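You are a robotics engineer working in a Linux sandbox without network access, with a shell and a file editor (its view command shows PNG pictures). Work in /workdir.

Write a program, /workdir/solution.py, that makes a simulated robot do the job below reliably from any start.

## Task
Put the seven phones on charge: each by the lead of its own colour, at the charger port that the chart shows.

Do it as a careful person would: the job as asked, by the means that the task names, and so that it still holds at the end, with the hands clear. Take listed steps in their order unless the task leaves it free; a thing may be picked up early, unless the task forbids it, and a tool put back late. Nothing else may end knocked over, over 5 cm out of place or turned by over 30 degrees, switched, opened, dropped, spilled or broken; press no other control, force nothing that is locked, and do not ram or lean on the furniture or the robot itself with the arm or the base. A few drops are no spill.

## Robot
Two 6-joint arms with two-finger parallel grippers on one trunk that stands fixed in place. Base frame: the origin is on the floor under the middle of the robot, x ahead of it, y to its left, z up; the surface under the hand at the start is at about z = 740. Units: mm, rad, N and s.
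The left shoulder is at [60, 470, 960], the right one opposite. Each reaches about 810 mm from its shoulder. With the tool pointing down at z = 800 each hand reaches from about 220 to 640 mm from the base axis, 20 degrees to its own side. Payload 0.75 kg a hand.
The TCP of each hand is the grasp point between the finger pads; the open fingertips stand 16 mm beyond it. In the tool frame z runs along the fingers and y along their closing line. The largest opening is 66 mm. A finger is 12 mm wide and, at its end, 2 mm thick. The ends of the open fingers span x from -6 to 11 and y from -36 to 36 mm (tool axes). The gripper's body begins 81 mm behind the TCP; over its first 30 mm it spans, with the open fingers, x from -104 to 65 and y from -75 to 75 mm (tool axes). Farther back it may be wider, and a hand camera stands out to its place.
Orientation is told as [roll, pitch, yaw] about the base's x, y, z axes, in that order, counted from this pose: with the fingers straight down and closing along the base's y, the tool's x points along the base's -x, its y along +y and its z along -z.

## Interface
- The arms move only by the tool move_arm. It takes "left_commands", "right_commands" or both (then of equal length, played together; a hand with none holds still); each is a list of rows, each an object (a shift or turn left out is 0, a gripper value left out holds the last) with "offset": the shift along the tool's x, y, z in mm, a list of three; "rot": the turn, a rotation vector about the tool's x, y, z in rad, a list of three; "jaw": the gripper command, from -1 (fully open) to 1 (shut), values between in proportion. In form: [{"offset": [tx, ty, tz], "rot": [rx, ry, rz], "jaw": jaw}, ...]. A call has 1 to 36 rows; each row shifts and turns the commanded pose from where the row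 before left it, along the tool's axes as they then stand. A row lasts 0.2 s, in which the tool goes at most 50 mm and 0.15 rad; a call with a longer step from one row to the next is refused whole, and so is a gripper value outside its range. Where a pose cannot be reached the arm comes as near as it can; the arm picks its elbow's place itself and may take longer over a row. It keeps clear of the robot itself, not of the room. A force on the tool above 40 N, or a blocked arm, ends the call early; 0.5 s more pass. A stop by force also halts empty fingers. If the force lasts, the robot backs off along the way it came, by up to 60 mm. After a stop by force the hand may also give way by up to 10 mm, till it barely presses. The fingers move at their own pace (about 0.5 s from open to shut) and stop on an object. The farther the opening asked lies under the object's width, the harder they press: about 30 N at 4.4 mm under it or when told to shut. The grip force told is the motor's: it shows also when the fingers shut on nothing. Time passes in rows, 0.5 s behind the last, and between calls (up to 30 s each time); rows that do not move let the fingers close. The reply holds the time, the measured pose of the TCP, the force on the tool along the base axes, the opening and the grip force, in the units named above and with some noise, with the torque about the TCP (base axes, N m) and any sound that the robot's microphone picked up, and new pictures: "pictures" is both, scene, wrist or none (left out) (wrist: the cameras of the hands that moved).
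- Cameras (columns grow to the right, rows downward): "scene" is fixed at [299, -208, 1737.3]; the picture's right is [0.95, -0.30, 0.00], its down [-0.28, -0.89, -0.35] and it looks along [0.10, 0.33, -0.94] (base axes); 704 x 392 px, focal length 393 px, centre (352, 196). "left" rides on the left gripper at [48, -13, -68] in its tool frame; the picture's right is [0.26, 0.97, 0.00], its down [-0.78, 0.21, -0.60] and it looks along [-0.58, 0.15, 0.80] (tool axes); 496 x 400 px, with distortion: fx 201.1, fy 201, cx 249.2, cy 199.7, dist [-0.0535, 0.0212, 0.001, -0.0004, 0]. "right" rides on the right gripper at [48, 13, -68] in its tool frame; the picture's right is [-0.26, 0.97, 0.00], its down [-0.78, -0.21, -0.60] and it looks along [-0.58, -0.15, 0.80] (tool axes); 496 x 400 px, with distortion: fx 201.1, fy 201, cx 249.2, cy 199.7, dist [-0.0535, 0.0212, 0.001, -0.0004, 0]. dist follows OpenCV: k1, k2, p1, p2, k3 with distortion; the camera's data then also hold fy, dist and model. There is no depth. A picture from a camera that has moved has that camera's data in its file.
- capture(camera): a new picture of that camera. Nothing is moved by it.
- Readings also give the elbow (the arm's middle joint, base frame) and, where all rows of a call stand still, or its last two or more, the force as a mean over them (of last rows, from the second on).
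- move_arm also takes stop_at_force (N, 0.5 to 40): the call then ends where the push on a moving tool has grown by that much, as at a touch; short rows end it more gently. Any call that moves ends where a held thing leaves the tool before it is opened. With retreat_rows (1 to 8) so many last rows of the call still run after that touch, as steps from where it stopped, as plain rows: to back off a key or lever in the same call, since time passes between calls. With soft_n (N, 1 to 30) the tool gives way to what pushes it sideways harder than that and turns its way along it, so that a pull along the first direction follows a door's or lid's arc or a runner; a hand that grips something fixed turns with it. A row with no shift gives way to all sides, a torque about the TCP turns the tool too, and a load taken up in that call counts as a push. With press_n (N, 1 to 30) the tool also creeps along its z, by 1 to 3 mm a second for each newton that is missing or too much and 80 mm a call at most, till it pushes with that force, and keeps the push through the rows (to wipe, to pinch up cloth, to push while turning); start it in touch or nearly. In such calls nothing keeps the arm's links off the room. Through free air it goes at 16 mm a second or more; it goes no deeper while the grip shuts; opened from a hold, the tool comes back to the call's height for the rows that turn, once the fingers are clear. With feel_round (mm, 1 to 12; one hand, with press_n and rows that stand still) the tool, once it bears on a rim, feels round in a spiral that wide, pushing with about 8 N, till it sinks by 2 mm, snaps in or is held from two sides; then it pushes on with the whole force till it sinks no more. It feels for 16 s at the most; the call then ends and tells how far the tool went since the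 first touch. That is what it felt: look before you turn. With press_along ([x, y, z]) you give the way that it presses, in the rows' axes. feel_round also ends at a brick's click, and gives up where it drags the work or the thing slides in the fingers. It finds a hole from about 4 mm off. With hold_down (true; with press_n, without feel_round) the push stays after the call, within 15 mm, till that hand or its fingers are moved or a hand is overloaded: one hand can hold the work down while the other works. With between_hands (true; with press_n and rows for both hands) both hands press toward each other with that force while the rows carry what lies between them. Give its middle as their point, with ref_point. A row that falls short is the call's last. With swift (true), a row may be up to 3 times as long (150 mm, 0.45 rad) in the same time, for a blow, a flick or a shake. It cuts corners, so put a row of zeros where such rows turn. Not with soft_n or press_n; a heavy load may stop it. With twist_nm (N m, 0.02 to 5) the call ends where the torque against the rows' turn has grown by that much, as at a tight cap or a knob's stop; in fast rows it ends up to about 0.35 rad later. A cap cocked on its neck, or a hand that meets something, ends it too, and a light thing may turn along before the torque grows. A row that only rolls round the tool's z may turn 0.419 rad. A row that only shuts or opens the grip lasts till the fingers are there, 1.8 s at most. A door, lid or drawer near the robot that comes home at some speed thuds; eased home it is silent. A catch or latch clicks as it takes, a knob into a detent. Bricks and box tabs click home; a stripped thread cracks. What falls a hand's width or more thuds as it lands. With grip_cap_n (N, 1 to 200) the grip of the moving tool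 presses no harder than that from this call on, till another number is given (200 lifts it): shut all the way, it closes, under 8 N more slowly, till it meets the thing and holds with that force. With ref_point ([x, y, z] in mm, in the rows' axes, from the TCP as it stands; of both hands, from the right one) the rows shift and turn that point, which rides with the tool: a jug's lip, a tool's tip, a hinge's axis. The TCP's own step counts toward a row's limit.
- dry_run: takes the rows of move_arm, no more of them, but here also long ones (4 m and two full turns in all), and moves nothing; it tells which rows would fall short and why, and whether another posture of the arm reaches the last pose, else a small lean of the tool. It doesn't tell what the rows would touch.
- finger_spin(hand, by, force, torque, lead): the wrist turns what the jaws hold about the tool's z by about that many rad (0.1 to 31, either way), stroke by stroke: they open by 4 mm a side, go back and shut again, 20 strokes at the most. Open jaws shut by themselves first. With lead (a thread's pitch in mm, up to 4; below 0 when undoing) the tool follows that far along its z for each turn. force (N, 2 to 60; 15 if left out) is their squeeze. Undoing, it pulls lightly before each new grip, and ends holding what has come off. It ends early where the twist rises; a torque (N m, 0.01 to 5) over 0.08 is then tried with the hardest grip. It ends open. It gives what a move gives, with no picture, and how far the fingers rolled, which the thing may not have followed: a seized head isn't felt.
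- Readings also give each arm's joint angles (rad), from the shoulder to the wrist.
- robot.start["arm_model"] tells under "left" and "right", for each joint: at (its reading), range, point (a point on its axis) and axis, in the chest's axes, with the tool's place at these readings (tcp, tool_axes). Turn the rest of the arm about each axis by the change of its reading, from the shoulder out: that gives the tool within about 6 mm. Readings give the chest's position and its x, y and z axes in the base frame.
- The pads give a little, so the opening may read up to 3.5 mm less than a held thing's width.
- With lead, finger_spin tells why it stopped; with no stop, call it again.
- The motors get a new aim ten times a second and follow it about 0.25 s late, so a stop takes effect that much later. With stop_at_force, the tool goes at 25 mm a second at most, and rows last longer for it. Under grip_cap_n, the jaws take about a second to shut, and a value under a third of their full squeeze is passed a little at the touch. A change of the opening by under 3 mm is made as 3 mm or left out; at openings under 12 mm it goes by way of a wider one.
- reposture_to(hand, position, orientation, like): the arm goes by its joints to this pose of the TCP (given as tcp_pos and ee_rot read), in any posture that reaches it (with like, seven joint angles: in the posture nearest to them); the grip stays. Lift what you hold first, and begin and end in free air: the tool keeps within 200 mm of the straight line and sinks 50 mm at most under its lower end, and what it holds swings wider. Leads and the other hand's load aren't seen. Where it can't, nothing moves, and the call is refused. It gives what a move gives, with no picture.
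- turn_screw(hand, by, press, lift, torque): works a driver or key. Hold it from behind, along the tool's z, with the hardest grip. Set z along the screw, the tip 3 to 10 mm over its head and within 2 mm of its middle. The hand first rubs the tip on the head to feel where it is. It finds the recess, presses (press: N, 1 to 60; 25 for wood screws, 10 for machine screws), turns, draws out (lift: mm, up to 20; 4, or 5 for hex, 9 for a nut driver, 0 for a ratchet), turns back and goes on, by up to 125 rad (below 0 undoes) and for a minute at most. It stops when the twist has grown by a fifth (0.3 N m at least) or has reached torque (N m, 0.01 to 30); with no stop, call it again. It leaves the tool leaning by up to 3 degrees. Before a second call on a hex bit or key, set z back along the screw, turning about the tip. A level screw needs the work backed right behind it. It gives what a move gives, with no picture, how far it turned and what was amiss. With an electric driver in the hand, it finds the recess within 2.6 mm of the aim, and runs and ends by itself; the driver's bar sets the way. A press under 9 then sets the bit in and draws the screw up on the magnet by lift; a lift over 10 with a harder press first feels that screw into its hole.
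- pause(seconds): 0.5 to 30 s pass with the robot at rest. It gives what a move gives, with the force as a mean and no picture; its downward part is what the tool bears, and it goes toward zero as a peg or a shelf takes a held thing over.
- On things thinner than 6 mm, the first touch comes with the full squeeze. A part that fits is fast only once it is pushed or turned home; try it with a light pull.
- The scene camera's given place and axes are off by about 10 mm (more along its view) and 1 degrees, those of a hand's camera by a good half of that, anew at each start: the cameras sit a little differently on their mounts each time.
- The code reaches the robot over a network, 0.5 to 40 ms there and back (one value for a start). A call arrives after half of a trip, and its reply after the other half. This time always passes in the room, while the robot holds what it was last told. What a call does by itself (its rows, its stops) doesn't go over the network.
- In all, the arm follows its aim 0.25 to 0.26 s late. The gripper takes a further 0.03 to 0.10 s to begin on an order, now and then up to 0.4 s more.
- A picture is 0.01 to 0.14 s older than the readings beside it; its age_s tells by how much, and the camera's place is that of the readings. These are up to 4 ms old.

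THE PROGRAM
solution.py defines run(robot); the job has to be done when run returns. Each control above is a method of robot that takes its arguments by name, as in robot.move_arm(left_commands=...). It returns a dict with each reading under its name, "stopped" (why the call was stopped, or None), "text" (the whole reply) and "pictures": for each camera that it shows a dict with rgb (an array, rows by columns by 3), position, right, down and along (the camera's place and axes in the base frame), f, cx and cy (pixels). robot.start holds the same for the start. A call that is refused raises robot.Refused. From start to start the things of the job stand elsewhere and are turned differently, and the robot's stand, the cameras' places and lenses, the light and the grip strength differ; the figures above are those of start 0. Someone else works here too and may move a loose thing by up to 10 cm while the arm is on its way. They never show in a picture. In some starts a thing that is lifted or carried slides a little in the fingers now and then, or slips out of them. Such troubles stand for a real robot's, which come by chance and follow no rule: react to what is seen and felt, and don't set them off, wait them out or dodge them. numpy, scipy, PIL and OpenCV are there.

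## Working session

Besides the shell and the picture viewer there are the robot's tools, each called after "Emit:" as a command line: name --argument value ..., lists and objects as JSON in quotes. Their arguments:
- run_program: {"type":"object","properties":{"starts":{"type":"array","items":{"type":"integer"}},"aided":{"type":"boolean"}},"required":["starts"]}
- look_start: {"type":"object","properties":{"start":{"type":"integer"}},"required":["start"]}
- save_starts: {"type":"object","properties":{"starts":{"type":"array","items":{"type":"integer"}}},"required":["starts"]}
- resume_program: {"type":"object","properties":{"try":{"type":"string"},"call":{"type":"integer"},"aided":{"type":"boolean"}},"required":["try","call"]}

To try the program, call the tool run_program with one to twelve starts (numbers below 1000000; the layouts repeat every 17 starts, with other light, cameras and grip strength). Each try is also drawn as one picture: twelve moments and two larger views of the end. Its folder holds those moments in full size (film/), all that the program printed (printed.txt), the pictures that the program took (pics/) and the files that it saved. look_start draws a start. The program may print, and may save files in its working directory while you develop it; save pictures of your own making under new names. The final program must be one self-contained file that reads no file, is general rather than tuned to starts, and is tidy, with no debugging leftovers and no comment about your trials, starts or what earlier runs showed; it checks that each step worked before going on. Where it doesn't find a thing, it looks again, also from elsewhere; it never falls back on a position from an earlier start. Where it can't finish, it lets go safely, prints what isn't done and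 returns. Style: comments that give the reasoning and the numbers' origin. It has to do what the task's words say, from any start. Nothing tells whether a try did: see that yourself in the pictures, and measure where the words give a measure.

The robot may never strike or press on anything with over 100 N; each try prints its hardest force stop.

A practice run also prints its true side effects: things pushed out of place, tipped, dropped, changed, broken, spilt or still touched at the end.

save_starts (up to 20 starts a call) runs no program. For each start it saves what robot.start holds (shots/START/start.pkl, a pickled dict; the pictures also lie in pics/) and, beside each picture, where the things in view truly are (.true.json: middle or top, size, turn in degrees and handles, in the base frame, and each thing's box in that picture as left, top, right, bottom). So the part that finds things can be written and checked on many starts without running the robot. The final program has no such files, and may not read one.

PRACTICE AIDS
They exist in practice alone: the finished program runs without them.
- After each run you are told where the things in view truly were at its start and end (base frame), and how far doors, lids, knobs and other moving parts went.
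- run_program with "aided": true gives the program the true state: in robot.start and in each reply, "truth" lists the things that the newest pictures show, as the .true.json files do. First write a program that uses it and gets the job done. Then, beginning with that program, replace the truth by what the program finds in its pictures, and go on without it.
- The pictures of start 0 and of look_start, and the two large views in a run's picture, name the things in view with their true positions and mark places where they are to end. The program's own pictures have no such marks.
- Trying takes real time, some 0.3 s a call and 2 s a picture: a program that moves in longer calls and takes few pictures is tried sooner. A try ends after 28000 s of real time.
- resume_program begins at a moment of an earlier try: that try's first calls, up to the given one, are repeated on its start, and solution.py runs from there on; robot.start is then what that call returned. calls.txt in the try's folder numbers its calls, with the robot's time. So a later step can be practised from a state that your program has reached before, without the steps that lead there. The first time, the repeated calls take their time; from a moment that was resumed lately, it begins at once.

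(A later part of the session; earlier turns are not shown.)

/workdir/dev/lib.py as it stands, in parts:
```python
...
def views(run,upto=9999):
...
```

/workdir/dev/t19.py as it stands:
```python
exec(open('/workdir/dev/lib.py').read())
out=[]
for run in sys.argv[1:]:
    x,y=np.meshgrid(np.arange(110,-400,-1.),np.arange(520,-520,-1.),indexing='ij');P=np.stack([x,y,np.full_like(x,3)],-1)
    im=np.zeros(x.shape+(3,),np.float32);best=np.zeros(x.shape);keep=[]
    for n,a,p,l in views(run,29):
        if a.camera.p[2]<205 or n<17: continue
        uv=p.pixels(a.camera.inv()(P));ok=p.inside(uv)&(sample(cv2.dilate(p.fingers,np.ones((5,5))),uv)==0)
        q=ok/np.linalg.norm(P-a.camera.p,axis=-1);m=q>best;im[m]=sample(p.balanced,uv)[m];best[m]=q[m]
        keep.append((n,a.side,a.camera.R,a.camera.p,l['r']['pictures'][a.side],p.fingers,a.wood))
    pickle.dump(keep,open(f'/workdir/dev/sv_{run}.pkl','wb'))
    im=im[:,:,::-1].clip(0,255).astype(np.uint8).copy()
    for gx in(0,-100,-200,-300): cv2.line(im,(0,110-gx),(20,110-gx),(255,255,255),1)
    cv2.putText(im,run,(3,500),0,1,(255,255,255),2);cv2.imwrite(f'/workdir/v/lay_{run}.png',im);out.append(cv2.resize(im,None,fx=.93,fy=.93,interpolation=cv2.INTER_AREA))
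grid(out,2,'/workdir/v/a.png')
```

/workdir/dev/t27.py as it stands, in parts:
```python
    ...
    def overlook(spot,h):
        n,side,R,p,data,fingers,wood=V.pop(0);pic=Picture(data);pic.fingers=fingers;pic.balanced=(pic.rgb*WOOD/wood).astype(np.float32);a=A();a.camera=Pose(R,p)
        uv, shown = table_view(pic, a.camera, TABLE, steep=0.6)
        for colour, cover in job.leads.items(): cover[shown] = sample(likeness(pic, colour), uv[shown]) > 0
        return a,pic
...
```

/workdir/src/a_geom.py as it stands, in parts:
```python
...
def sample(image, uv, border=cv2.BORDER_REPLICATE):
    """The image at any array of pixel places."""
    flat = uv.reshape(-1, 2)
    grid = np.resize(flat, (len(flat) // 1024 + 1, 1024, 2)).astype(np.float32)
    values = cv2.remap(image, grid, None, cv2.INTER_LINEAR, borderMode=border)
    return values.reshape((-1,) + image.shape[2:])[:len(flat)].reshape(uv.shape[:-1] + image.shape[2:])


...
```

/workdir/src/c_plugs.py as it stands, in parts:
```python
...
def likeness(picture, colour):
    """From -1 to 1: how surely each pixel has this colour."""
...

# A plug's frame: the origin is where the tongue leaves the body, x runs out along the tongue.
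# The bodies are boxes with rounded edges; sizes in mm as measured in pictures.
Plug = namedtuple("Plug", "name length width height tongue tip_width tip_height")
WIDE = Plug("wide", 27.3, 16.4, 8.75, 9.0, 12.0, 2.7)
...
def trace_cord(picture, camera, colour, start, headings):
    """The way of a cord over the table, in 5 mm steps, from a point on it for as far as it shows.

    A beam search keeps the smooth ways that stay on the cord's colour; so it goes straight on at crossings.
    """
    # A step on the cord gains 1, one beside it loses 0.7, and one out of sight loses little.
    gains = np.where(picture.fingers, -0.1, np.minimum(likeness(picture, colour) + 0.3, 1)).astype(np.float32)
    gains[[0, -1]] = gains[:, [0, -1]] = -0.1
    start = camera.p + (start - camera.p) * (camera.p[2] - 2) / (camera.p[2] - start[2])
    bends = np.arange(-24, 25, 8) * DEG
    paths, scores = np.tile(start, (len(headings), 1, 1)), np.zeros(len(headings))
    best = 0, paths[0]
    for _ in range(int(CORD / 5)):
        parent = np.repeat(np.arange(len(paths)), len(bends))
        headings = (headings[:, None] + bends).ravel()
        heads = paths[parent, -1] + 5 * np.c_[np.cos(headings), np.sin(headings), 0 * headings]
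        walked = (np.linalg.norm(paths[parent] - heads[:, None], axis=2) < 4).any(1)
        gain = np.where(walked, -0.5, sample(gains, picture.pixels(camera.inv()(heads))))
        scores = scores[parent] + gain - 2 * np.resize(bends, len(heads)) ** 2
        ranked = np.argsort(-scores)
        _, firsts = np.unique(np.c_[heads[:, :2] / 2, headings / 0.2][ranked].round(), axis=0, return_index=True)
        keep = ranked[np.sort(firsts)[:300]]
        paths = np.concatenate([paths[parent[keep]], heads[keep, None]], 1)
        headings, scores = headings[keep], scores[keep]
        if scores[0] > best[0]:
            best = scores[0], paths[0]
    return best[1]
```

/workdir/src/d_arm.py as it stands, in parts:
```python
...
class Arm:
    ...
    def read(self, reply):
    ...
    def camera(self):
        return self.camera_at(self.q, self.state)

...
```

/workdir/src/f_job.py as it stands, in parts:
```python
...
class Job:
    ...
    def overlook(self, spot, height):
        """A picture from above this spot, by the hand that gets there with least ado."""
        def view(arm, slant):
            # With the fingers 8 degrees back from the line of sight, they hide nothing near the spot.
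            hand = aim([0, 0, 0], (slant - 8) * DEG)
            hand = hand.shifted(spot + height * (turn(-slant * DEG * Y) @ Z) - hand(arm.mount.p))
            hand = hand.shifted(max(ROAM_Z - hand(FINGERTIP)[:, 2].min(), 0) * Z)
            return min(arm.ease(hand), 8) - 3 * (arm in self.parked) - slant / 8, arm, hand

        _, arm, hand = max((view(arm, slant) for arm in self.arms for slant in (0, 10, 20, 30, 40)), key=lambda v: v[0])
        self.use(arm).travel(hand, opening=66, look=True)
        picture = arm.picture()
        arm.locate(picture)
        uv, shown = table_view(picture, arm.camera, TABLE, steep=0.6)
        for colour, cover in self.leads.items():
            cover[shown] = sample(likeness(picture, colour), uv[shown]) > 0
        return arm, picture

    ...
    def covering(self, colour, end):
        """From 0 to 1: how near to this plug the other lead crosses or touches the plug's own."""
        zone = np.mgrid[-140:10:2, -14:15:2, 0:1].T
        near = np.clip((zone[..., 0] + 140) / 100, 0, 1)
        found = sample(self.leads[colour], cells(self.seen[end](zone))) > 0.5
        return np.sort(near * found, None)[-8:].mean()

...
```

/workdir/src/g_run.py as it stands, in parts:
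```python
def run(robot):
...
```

View /workdir/v/a.png

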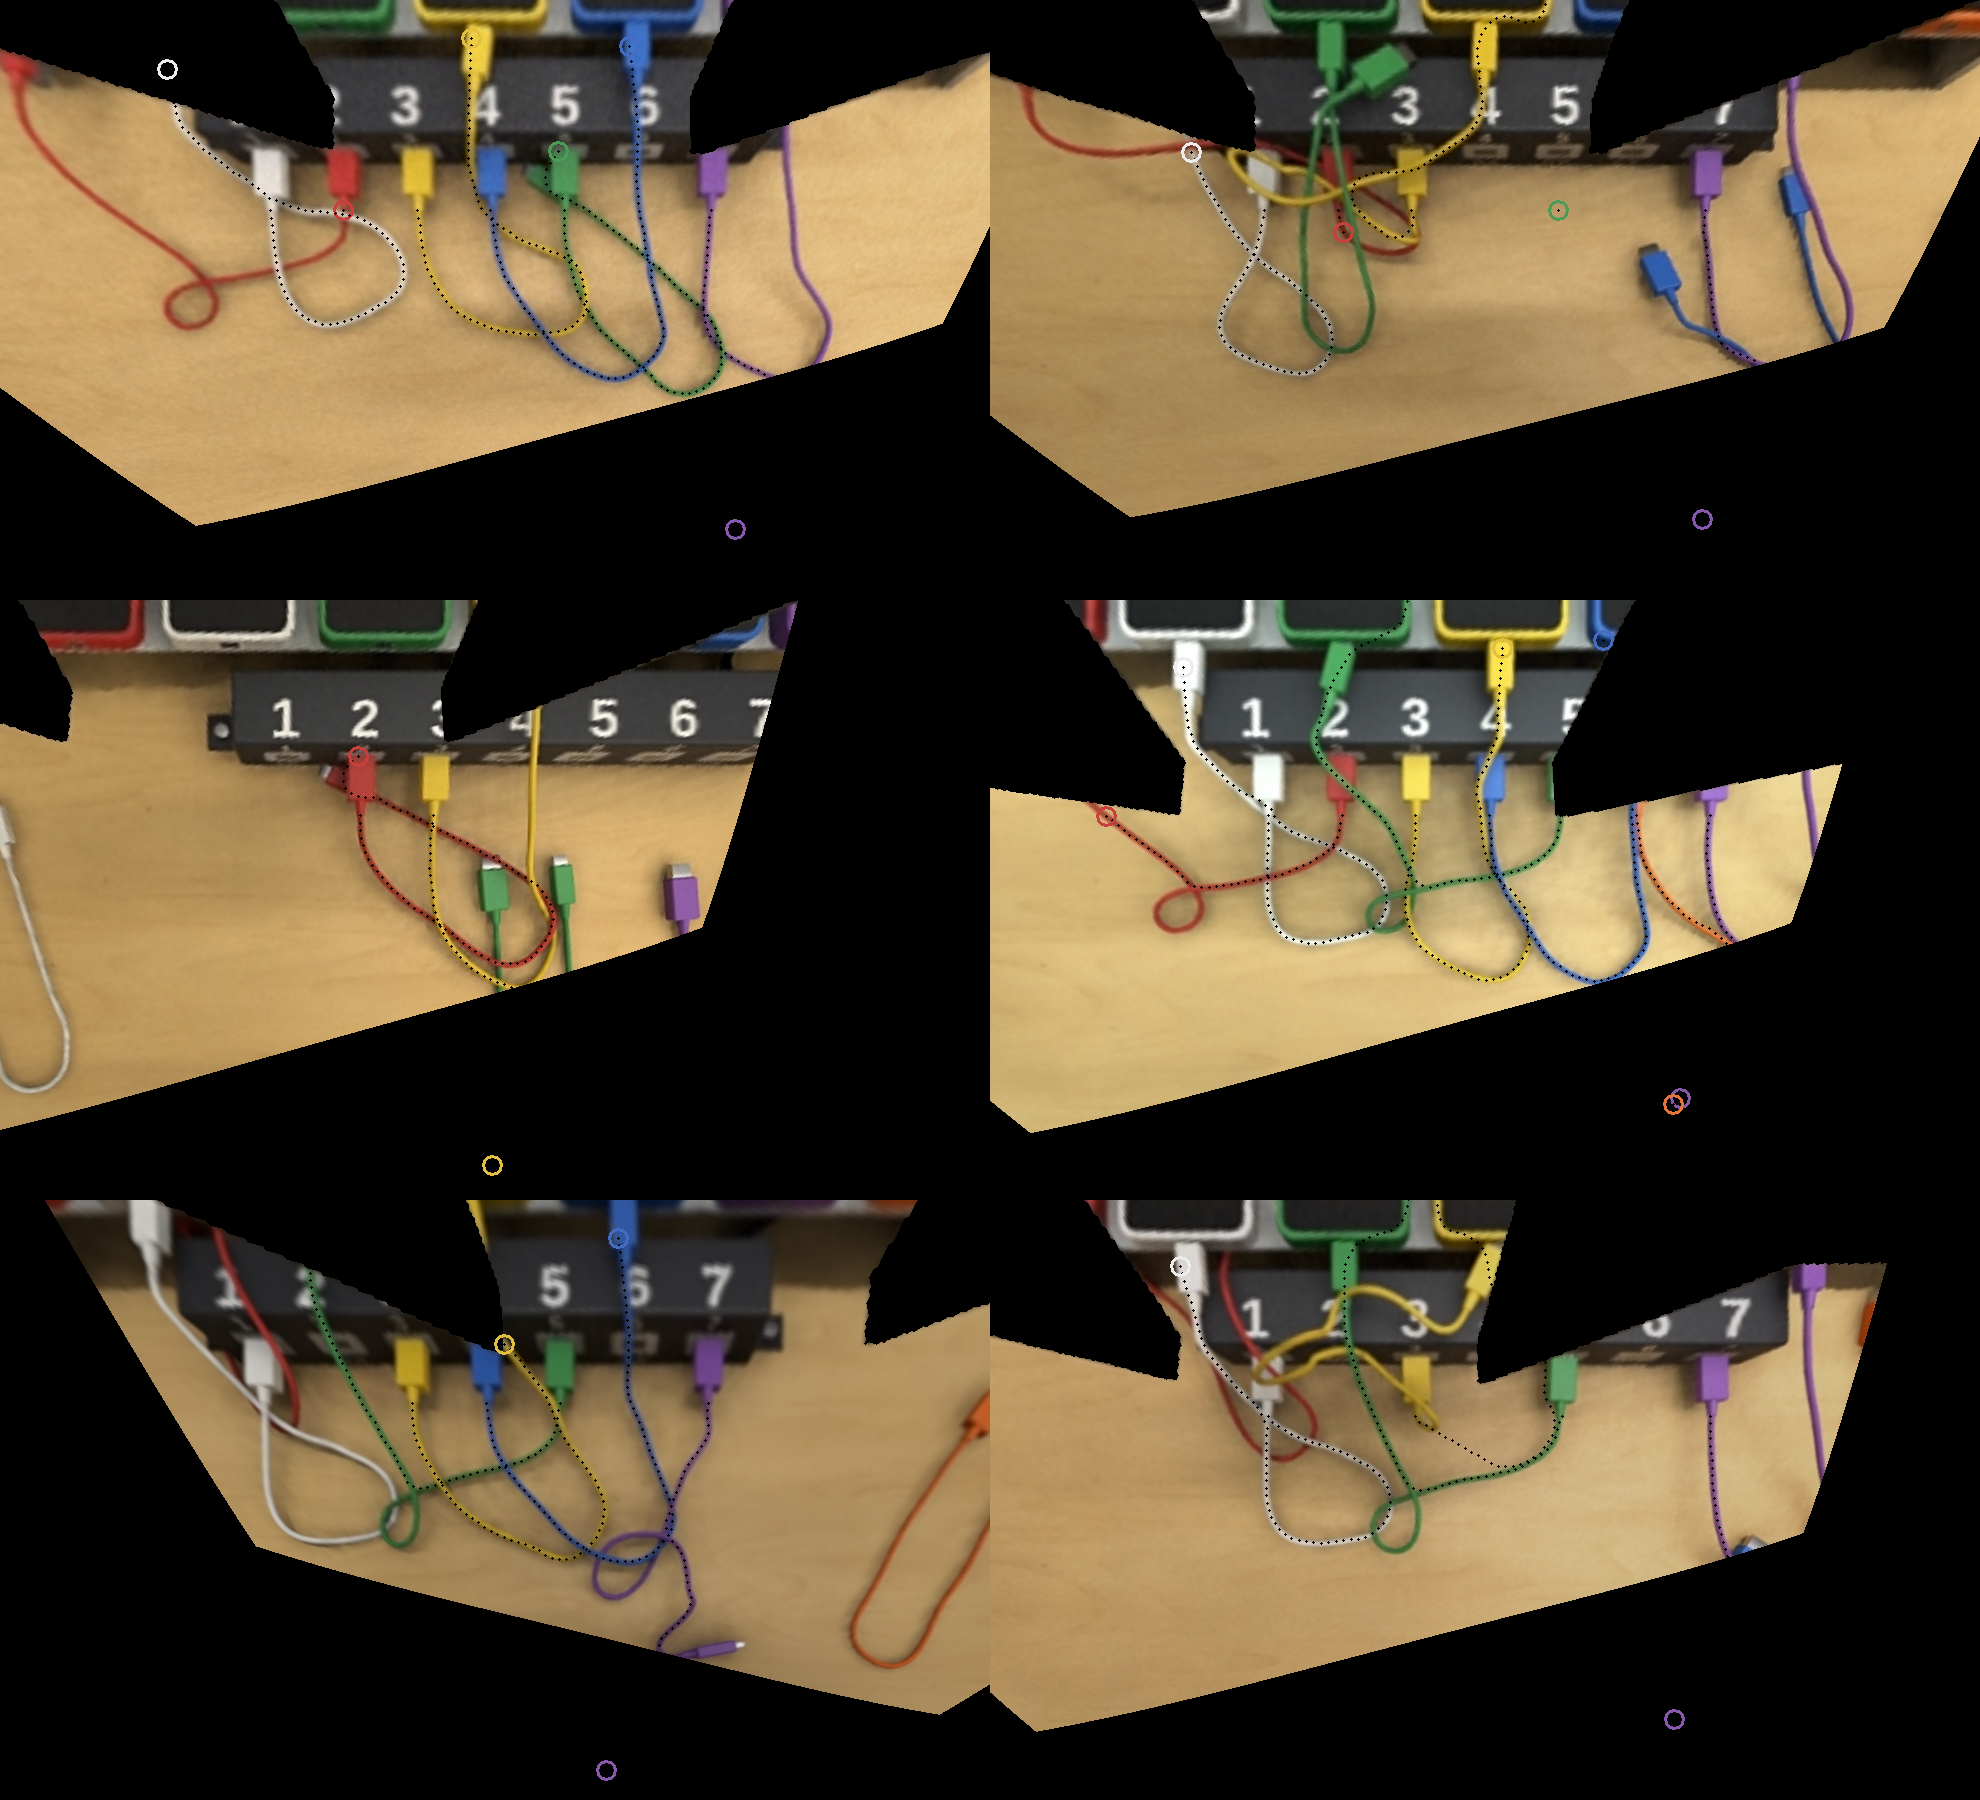

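```bash
cd /workdir; python - <<'E'
s=open('dev/t19.py').read()
s=s.replace("    for n,a,p,l in views(run,29):\n        if a.camera.p[2]<205 or n<17: continue","    last=min(int(f.split('job')[-1][:-4]) for f in glob.glob('/workdir/runs/'+run.replace('_','_start')+'/job*.pkl'))\n    for n,a,p,l in views(run,last):\n        if n<last-12: continue")
open('dev/t19.py','w').write(s)
E
python dev/t19.py 020_0 020_1 020_2 020_3 & python dev/t19.py 020_4 020_5 020_6 020_8; wait; python dev/t27.py 020_0 020_1 020_2 020_3 020_4 020_5 020_6 020_8
```

```text
020_0 14 6.9 s [] []
 cover [('red', 'w', 'white', 1.0), ('red', 'w', 'orange', 1.0), ('red', 'n', 'white', 1.0), ('red', 'n', 'orange', 1.0), ('white', 'n', 'red', 1.0), ('white', 'n', 'orange', 1.0), ('yellow', 'w', 'white', 1.0), ('green', 'w', 'yellow', 0.6), ('green', 'n', 'yellow', 0.4), ('purple', 'w', 'white', 1.0), ('purple', 'w', 'blue', 0.4), ('purple', 'n', 'white', 1.0), ('purple', 'n', 'blue', 0.5), ('blue', 'n', 'white', 1.0), ('blue', 'n', 'purple', 0.5), ('blue', 'n', 'orange', 1.0), ('blue', 'w', 'white', 1.0), ('blue', 'w', 'purple', 1.0), ('orange', 'w', 'white', 1.0), ('orange', 'n', 'white', 1.0)]
order green white purple blue yellow orange red 17.91 [('gy', 3.2), ('wy', 1.3), ('wo', 3.0), ('wr', 3.7), ('pb', 3.0), ('bo', 3.3)]
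020_1 14 7.5 s [] []
 cover [('red', 'n', 'white', 0.9), ('red', 'n', 'orange', 1.0), ('red', 'w', 'white', 0.7), ('red', 'w', 'orange', 1.0), ('white', 'n', 'red', 1.0), ('white', 'n', 'orange', 1.0), ('green', 'n', 'white', 0.9), ('green', 'n', 'purple', 0.8), ('yellow', 'n', 'white', 0.8), ('yellow', 'w', 'white', 1.0), ('purple', 'w', 'white', 1.0), ('purple', 'w', 'green', 0.7), ('purple', 'n', 'white', 1.0), ('purple', 'n', 'green', 0.6), ('green', 'w', 'white', 1.0), ('green', 'w', 'purple', 1.0), ('orange', 'w', 'white', 0.5), ('blue', 'w', 'white', 1.0), ('blue', 'n', 'white', 1.0), ('orange', 'n', 'white', 0.5)]
order white purple green blue yellow orange red 20.43 [('wy', 3.3), ('wo', 3.0), ('wr', 3.7), ('pg', 4.4), ('pb', 4.4), ('gy', 0.8)]
020_2 12 7.0 s [] []
 cover [('red', 'w', 'white', 1.0), ('red', 'w', 'orange', 1.0), ('red', 'n', 'white', 1.0), ('red', 'n', 'orange', 1.0), ('green', 'w', 'yellow', 0.4), ('yellow', 'w', 'white', 1.0), ('yellow', 'w', 'green', 1.0), ('green', 'n', 'yellow', 0.3), ('purple', 'w', 'white', 1.0), ('purple', 'n', 'white', 1.0), ('blue', 'w', 'white', 1.0), ('orange', 'n', 'white', 1.0)]
order white green blue yellow purple orange red 10.20 [('wr', 5.7), ('gy', 2.1), ('bp', 1.8)]
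020_3 14 6.7 s [('white', 'narrow', 3.0)] []
 cover [('red', 'w', 'orange', 1.0), ('red', 'n', 'orange', 1.0), ('green', 'w', 'white', 1.0), ('green', 'w', 'yellow', 0.7), ('green', 'n', 'white', 0.6), ('purple', 'w', 'white', 0.9), ('blue', 'w', 'white', 1.0), ('blue', 'w', 'purple', 0.4), ('purple', 'n', 'white', 1.0), ('blue', 'n', 'white', 1.0), ('orange', 'w', 'white', 1.0), ('orange', 'n', 'white', 1.0)]
order white purple green blue yellow orange red 9.48 [('wy', 5.0), ('wr', 0.7), ('gy', 3.2)]
020_4 14 7.1 s [] []
 cover [('red', 'w', 'white', 1.0), ('red', 'w', 'yellow', 0.7), ('red', 'w', 'orange', 1.0), ('red', 'n', 'yellow', 1.0), ('red', 'n', 'orange', 1.0), ('yellow', 'n', 'white', 0.6), ('yellow', 'w', 'red', 0.6), ('yellow', 'w', 'white', 1.0), ('yellow', 'w', 'orange', 0.6), ('green', 'w', 'white', 1.0), ('green', 'n', 'white', 0.5), ('green', 'n', 'purple', 0.5), ('purple', 'w', 'white', 0.9), ('purple', 'w', 'green', 0.8), ('purple', 'n', 'white', 1.0), ('purple', 'n', 'green', 0.4), ('blue', 'w', 'white', 1.0), ('blue', 'n', 'white', 1.0), ('orange', 'n', 'white', 1.0), ('orange', 'w', 'white', 1.0)]
order white green purple blue orange yellow red 13.76 [('wr', 5.7), ('gp', 1.4), ('gy', 2.1), ('pb', 1.7), ('yr', 2.2)]
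020_5 14 8.6 s [] []
 cover [('red', 'n', 'white', 1.0), ('red', 'n', 'orange', 1.0), ('white', 'n', 'red', 1.0), ('white', 'n', 'orange', 0.9), ('red', 'w', 'white', 1.0), ('red', 'w', 'orange', 1.0), ('green', 'w', 'white', 1.0), ('green', 'w', 'yellow', 0.7), ('green', 'n', 'white', 1.0), ('green', 'n', 'purple', 1.0), ('yellow', 'w', 'white', 0.9), ('purple', 'n', 'white', 1.0), ('purple', 'n', 'green', 0.3), ('white', 'w', 'red', 1.0), ('white', 'w', 'orange', 1.0), ('purple', 'w', 'white', 0.7), ('purple', 'w', 'green', 0.5), ('purple', 'w', 'yellow', 0.6), ('blue', 'w', 'white', 1.0), ('blue', 'n', 'white', 1.0), ('orange', 'w', 'white', 1.0), ('orange', 'n', 'white', 1.0)]
order white purple green blue yellow orange red 24.73 [('wo', 5.7), ('wr', 6.0), ('pg', 3.0), ('pb', 4.5), ('py', 1.8), ('gy', 3.2)]
020_6 14 8.0 s [] []
 cover [('red', 'w', 'white', 0.6), ('red', 'w', 'yellow', 0.7), ('red', 'w', 'orange', 1.0), ('red', 'n', 'yellow', 0.5), ('red', 'n', 'orange', 1.0), ('green', 'n', 'white', 0.4), ('yellow', 'n', 'red', 0.8), ('yellow', 'n', 'white', 0.5), ('yellow', 'n', 'orange', 1.0), ('yellow', 'w', 'red', 0.5), ('yellow', 'w', 'white', 1.0), ('yellow', 'w', 'orange', 1.0), ('green', 'w', 'white', 1.0), ('green', 'w', 'yellow', 0.4), ('blue', 'w', 'white', 1.0), ('blue', 'w', 'purple', 0.4), ('purple', 'n', 'white', 1.0), ('purple', 'w', 'white', 1.0), ('orange', 'w', 'white', 1.0), ('orange', 'w', 'blue', 1.0), ('orange', 'w', 'purple', 1.0), ('orange', 'n', 'white', 1.0), ('orange', 'n', 'blue', 1.0), ('blue', 'n', 'white', 1.0)]
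order red white green purple blue orange yellow 15.50 [('rw', 1.9), ('ro', 6.0), ('ry', 4.1), ('gy', 1.8), ('bo', 1.7)]
020_8 14 6.6 s [] []
 cover [('red', 'w', 'white', 1.0), ('red', 'w', 'orange', 1.0), ('red', 'n', 'white', 1.0), ('red', 'n', 'orange', 1.0), ('green', 'w', 'white', 1.0), ('green', 'w', 'yellow', 0.5), ('yellow', 'w', 'white', 0.4), ('yellow', 'w', 'green', 0.5), ('yellow', 'n', 'green', 0.5), ('green', 'n', 'white', 1.0), ('blue', 'w', 'white', 1.0), ('purple', 'n', 'white', 1.0), ('purple', 'w', 'white', 1.0), ('blue', 'n', 'white', 1.0), ('orange', 'n', 'white', 1.0), ('orange', 'w', 'white', 1.0)]
order white green yellow blue purple orange red 13.13 [('wr', 5.3), ('gy', 3.7), ('bp', 3.2)]
```

View /workdir/v/a.png

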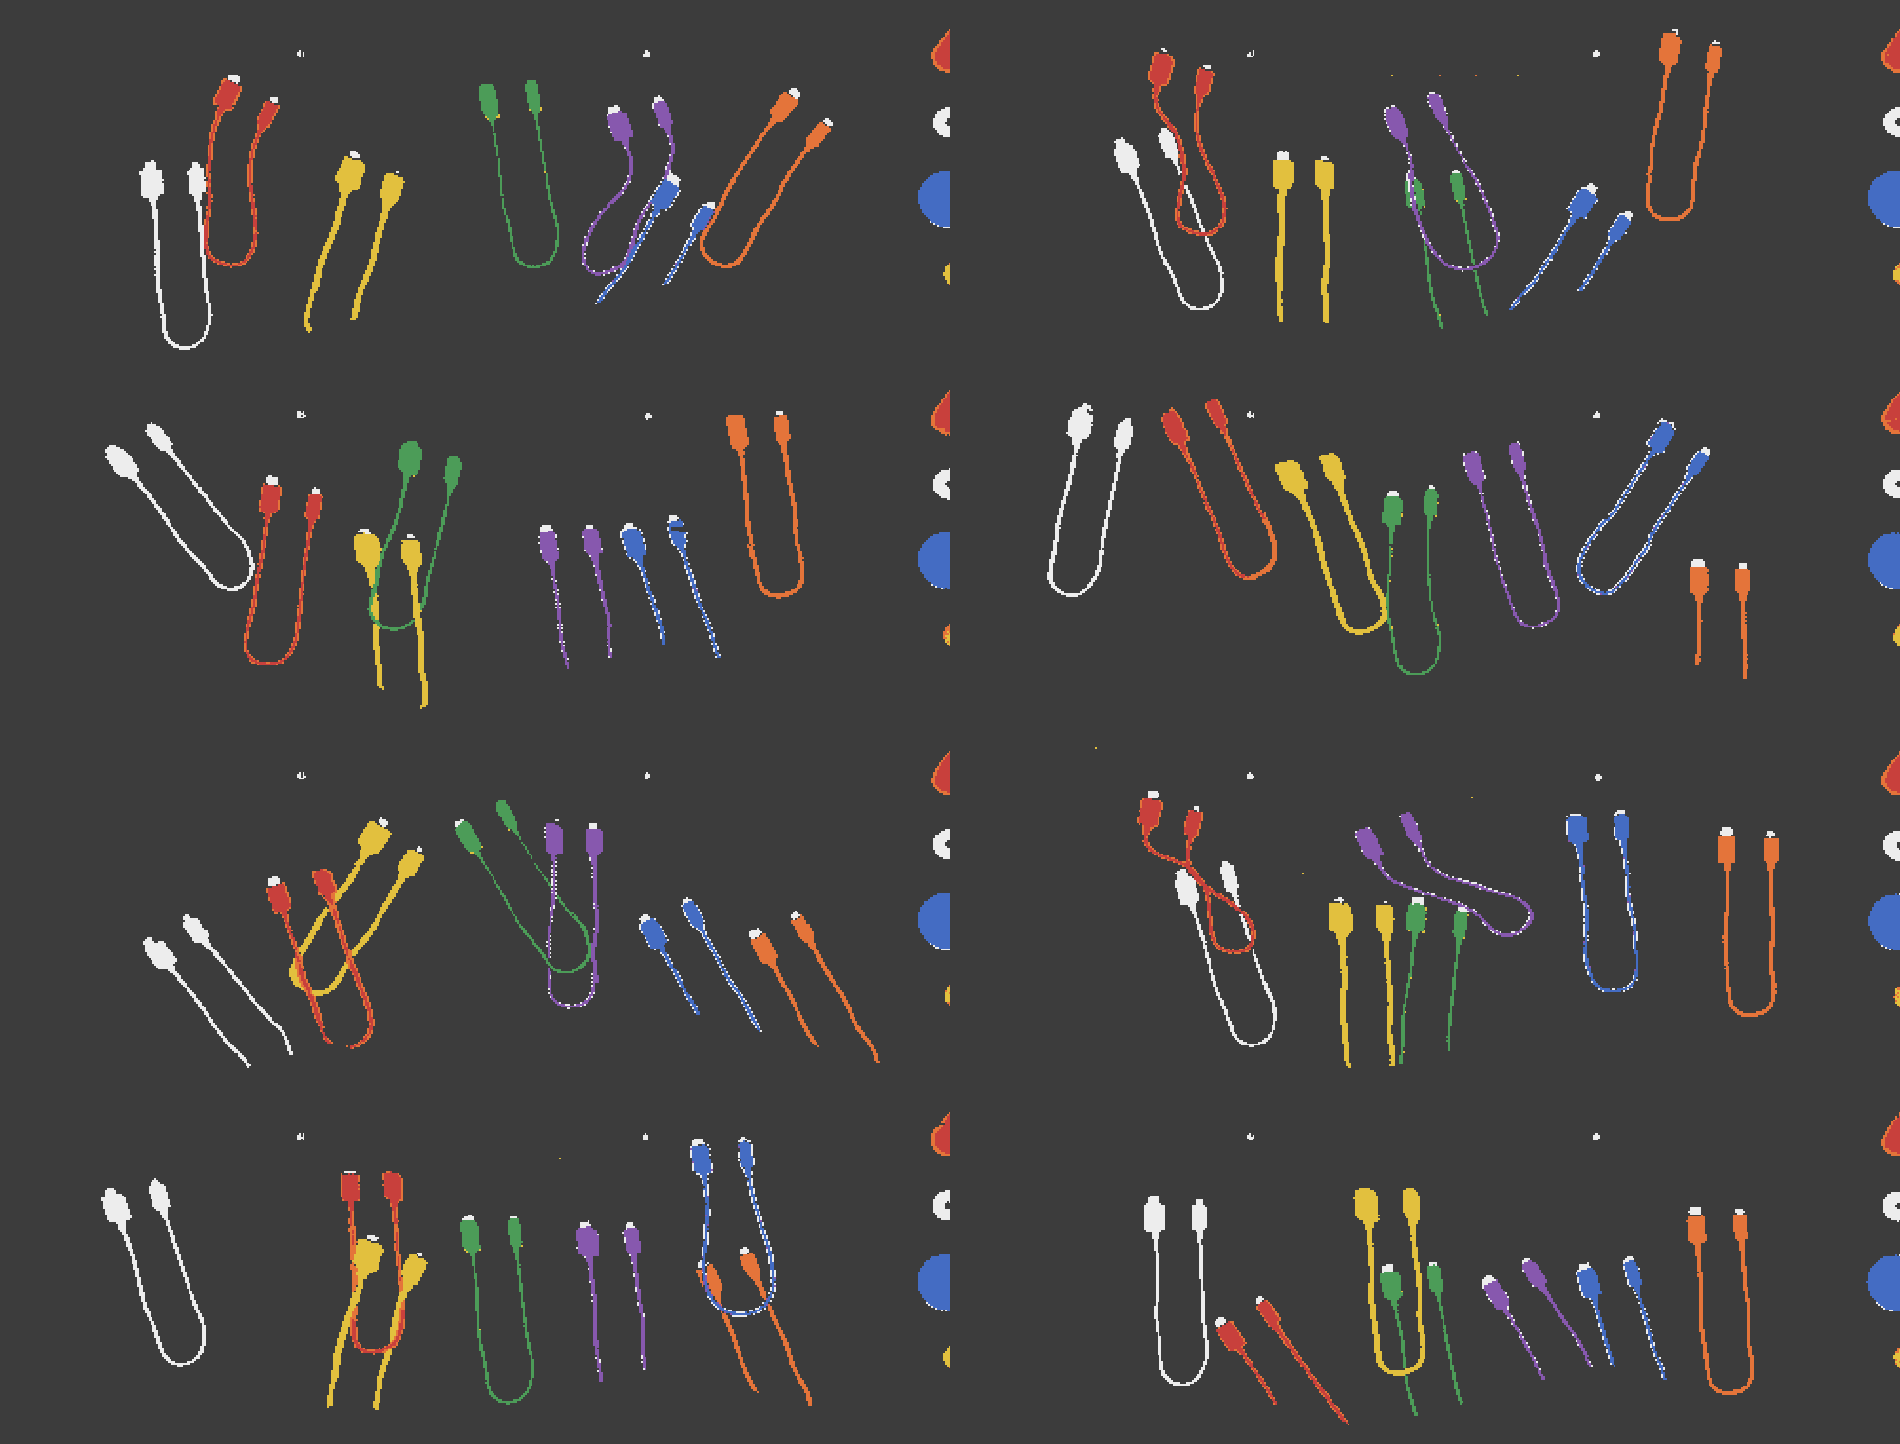

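```bash
cd /workdir; python - <<'E'
s=open('src/c_plugs.py').read()
s=s.replace('''

# A plug's frame:''','''

def lead_likeness(picture, colour):
    """The same, less what only passes for this lead: bare tongues, and other leads' rims blurred into the wood."""
    like = likeness(picture, colour).copy()
    for other in {"orange": ["red"], "white": ["blue", "purple"], "yellow": ["green"]}.get(colour, []):
        like[cv2.dilate(likeness(picture, other), np.ones((5, 5))) > 0.3] = -1
    if colour == "white":
        _, labels, boxes, _ = cv2.connectedComponentsWithStats((like > 0).astype(np.uint8))
        like[(boxes[:, 2:4].max(1) < 18)[labels]] = -1
    return like


# A plug's frame:''')
s=s.replace("np.minimum(likeness(picture, colour) + 0.3, 1)","np.minimum(lead_likeness(picture, colour) + 0.3, 1)")
open('src/c_plugs.py','w').write(s)
s=open('src/f_job.py').read()
s=s.replace("cover[shown] = sample(likeness(","cover[shown] = sample(lead_likeness(").replace("np.mgrid[-140:10:2, -14:15:2, 0:1]","np.mgrid[-140:6:2, -14:15:2, 0:1]")
open('src/f_job.py','w').write(s)
E
sed -i 's/sample(likeness(pic, colour)/sample(lead_likeness(pic, colour)/' dev/t27.py;  python dev/t27.py 020_0 020_1 020_2 020_3 020_4 020_5 020_6 020_8
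```

```text
020_0 14 7.4 s [] []
 cover [('red', 'w', 'white', 0.5), ('white', 'n', 'red', 1.0), ('purple', 'w', 'blue', 0.4), ('purple', 'n', 'blue', 0.5), ('blue', 'n', 'purple', 0.5), ('blue', 'n', 'orange', 1.0), ('blue', 'w', 'purple', 1.0)]
order red green purple blue yellow white orange 7.74 [('rw', 1.4), ('pb', 3.0), ('bo', 3.3)]
020_1 14 7.4 s [] []
 cover [('red', 'n', 'white', 0.5), ('red', 'w', 'white', 0.4), ('white', 'n', 'red', 1.0), ('green', 'n', 'purple', 0.6), ('purple', 'w', 'green', 0.7), ('purple', 'n', 'green', 0.6), ('green', 'w', 'purple', 1.0)]
order red purple green blue yellow white orange 11.95 [('rw', 2.9), ('pg', 4.4), ('pb', 4.4)]
020_2 12 7.6 s [] []
 cover [('red', 'w', 'white', 0.7), ('green', 'w', 'yellow', 0.4), ('yellow', 'w', 'green', 1.0), ('green', 'n', 'yellow', 0.3)]
order green red white blue yellow purple orange 6.48 [('gy', 2.1), ('rw', 2.0), ('bp', 1.8)]
020_3 14 6.8 s [('white', 'narrow', 3.0)] []
 cover [('red', 'n', 'orange', 0.7), ('green', 'w', 'yellow', 0.5), ('blue', 'w', 'purple', 0.4)]
order purple green blue yellow orange red white 2.65 [('gy', 2.0)]
020_4 14 7.2 s [] []
 cover [('red', 'w', 'yellow', 0.7), ('red', 'n', 'yellow', 1.0), ('yellow', 'w', 'red', 0.6), ('green', 'n', 'purple', 0.5), ('purple', 'w', 'green', 0.8), ('purple', 'n', 'green', 0.4)]
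order green purple blue yellow red white orange 7.31 [('gp', 1.4), ('gy', 1.4), ('pb', 1.7), ('yr', 2.2)]
020_5 14 7.5 s [] []
 cover [('white', 'n', 'red', 1.0), ('green', 'w', 'yellow', 0.3), ('green', 'n', 'purple', 0.9), ('purple', 'n', 'green', 0.3), ('white', 'w', 'red', 1.0), ('purple', 'w', 'green', 0.5), ('purple', 'w', 'yellow', 0.6)]
order red white purple green blue yellow orange 12.85 [('rw', 1.7), ('pg', 3.0), ('pb', 4.5), ('py', 1.8), ('gy', 1.5)]
020_6 14 6.5 s [] []
 cover [('red', 'w', 'yellow', 0.7), ('red', 'w', 'orange', 0.6), ('red', 'n', 'yellow', 0.5), ('red', 'n', 'orange', 0.4), ('yellow', 'n', 'red', 0.8), ('yellow', 'n', 'orange', 1.0), ('yellow', 'w', 'red', 0.5), ('yellow', 'w', 'orange', 0.9), ('blue', 'w', 'purple', 0.4), ('orange', 'w', 'blue', 1.0), ('orange', 'w', 'purple', 1.0), ('orange', 'n', 'blue', 1.0)]
order red white green purple blue orange yellow 9.17 [('ro', 3.0), ('ry', 4.1), ('bo', 1.7)]
020_8 14 6.3 s [] []
 cover [('green', 'w', 'white', 0.8), ('green', 'w', 'yellow', 0.5), ('yellow', 'w', 'white', 0.4), ('yellow', 'w', 'green', 0.5), ('yellow', 'n', 'green', 0.5)]
order red white green yellow blue purple orange 8.49 [('rw', 0.9), ('gy', 3.7), ('bp', 3.2)]
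```

```bash
cd /workdir; python - <<'E'
s=open('src/c_plugs.py').read()
s=s.replace('''    for other in {"orange": ["red"], "white": ["blue", "purple"], "yellow": ["green"]}.get(colour, []):
        like[cv2.dilate(likeness(picture, other), np.ones((5, 5))) > 0.3] = -1''','''    rims = {"orange": ["red"], "purple": ["blue"], "white": ["blue", "purple", "green"], "yellow": ["green"]}
    for other in rims.get(colour, []):
        like[cv2.dilate(likeness(picture, other), np.ones((5, 5))) > np.maximum(like - 0.9, -0.3)] = -1''')
open('src/c_plugs.py','w').write(s)
E
python dev/t27.py 020_2 020_3 020_6 020_8
```

```text
020_2 12 6.2 s [] []
 cover [('red', 'w', 'white', 0.7), ('green', 'w', 'yellow', 0.4), ('yellow', 'w', 'green', 1.0), ('green', 'n', 'yellow', 0.3)]
order green red white blue yellow purple orange 6.48 [('gy', 2.1), ('rw', 2.0), ('bp', 1.8)]
020_3 14 6.0 s [('white', 'narrow', 3.0)] []
 cover [('green', 'w', 'yellow', 0.5)]
order purple green blue yellow orange red white 2.65 [('gy', 2.0)]
020_6 14 7.3 s [] []
 cover [('red', 'w', 'yellow', 0.7), ('red', 'w', 'orange', 0.6), ('red', 'n', 'yellow', 0.5), ('yellow', 'n', 'red', 0.8), ('yellow', 'n', 'orange', 1.0), ('yellow', 'w', 'red', 0.5), ('yellow', 'w', 'orange', 0.9), ('orange', 'w', 'blue', 1.0), ('orange', 'n', 'blue', 1.0)]
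order red white green purple blue orange yellow 8.56 [('ro', 2.4), ('ry', 4.1), ('bo', 1.7)]
020_8 14 6.2 s [] []
 cover [('green', 'w', 'white', 0.5), ('green', 'w', 'yellow', 0.5), ('yellow', 'w', 'white', 0.4), ('yellow', 'w', 'green', 0.5), ('yellow', 'n', 'green', 0.5)]
order red white green yellow blue purple orange 8.49 [('rw', 0.9), ('gy', 3.7), ('bp', 3.2)]
```

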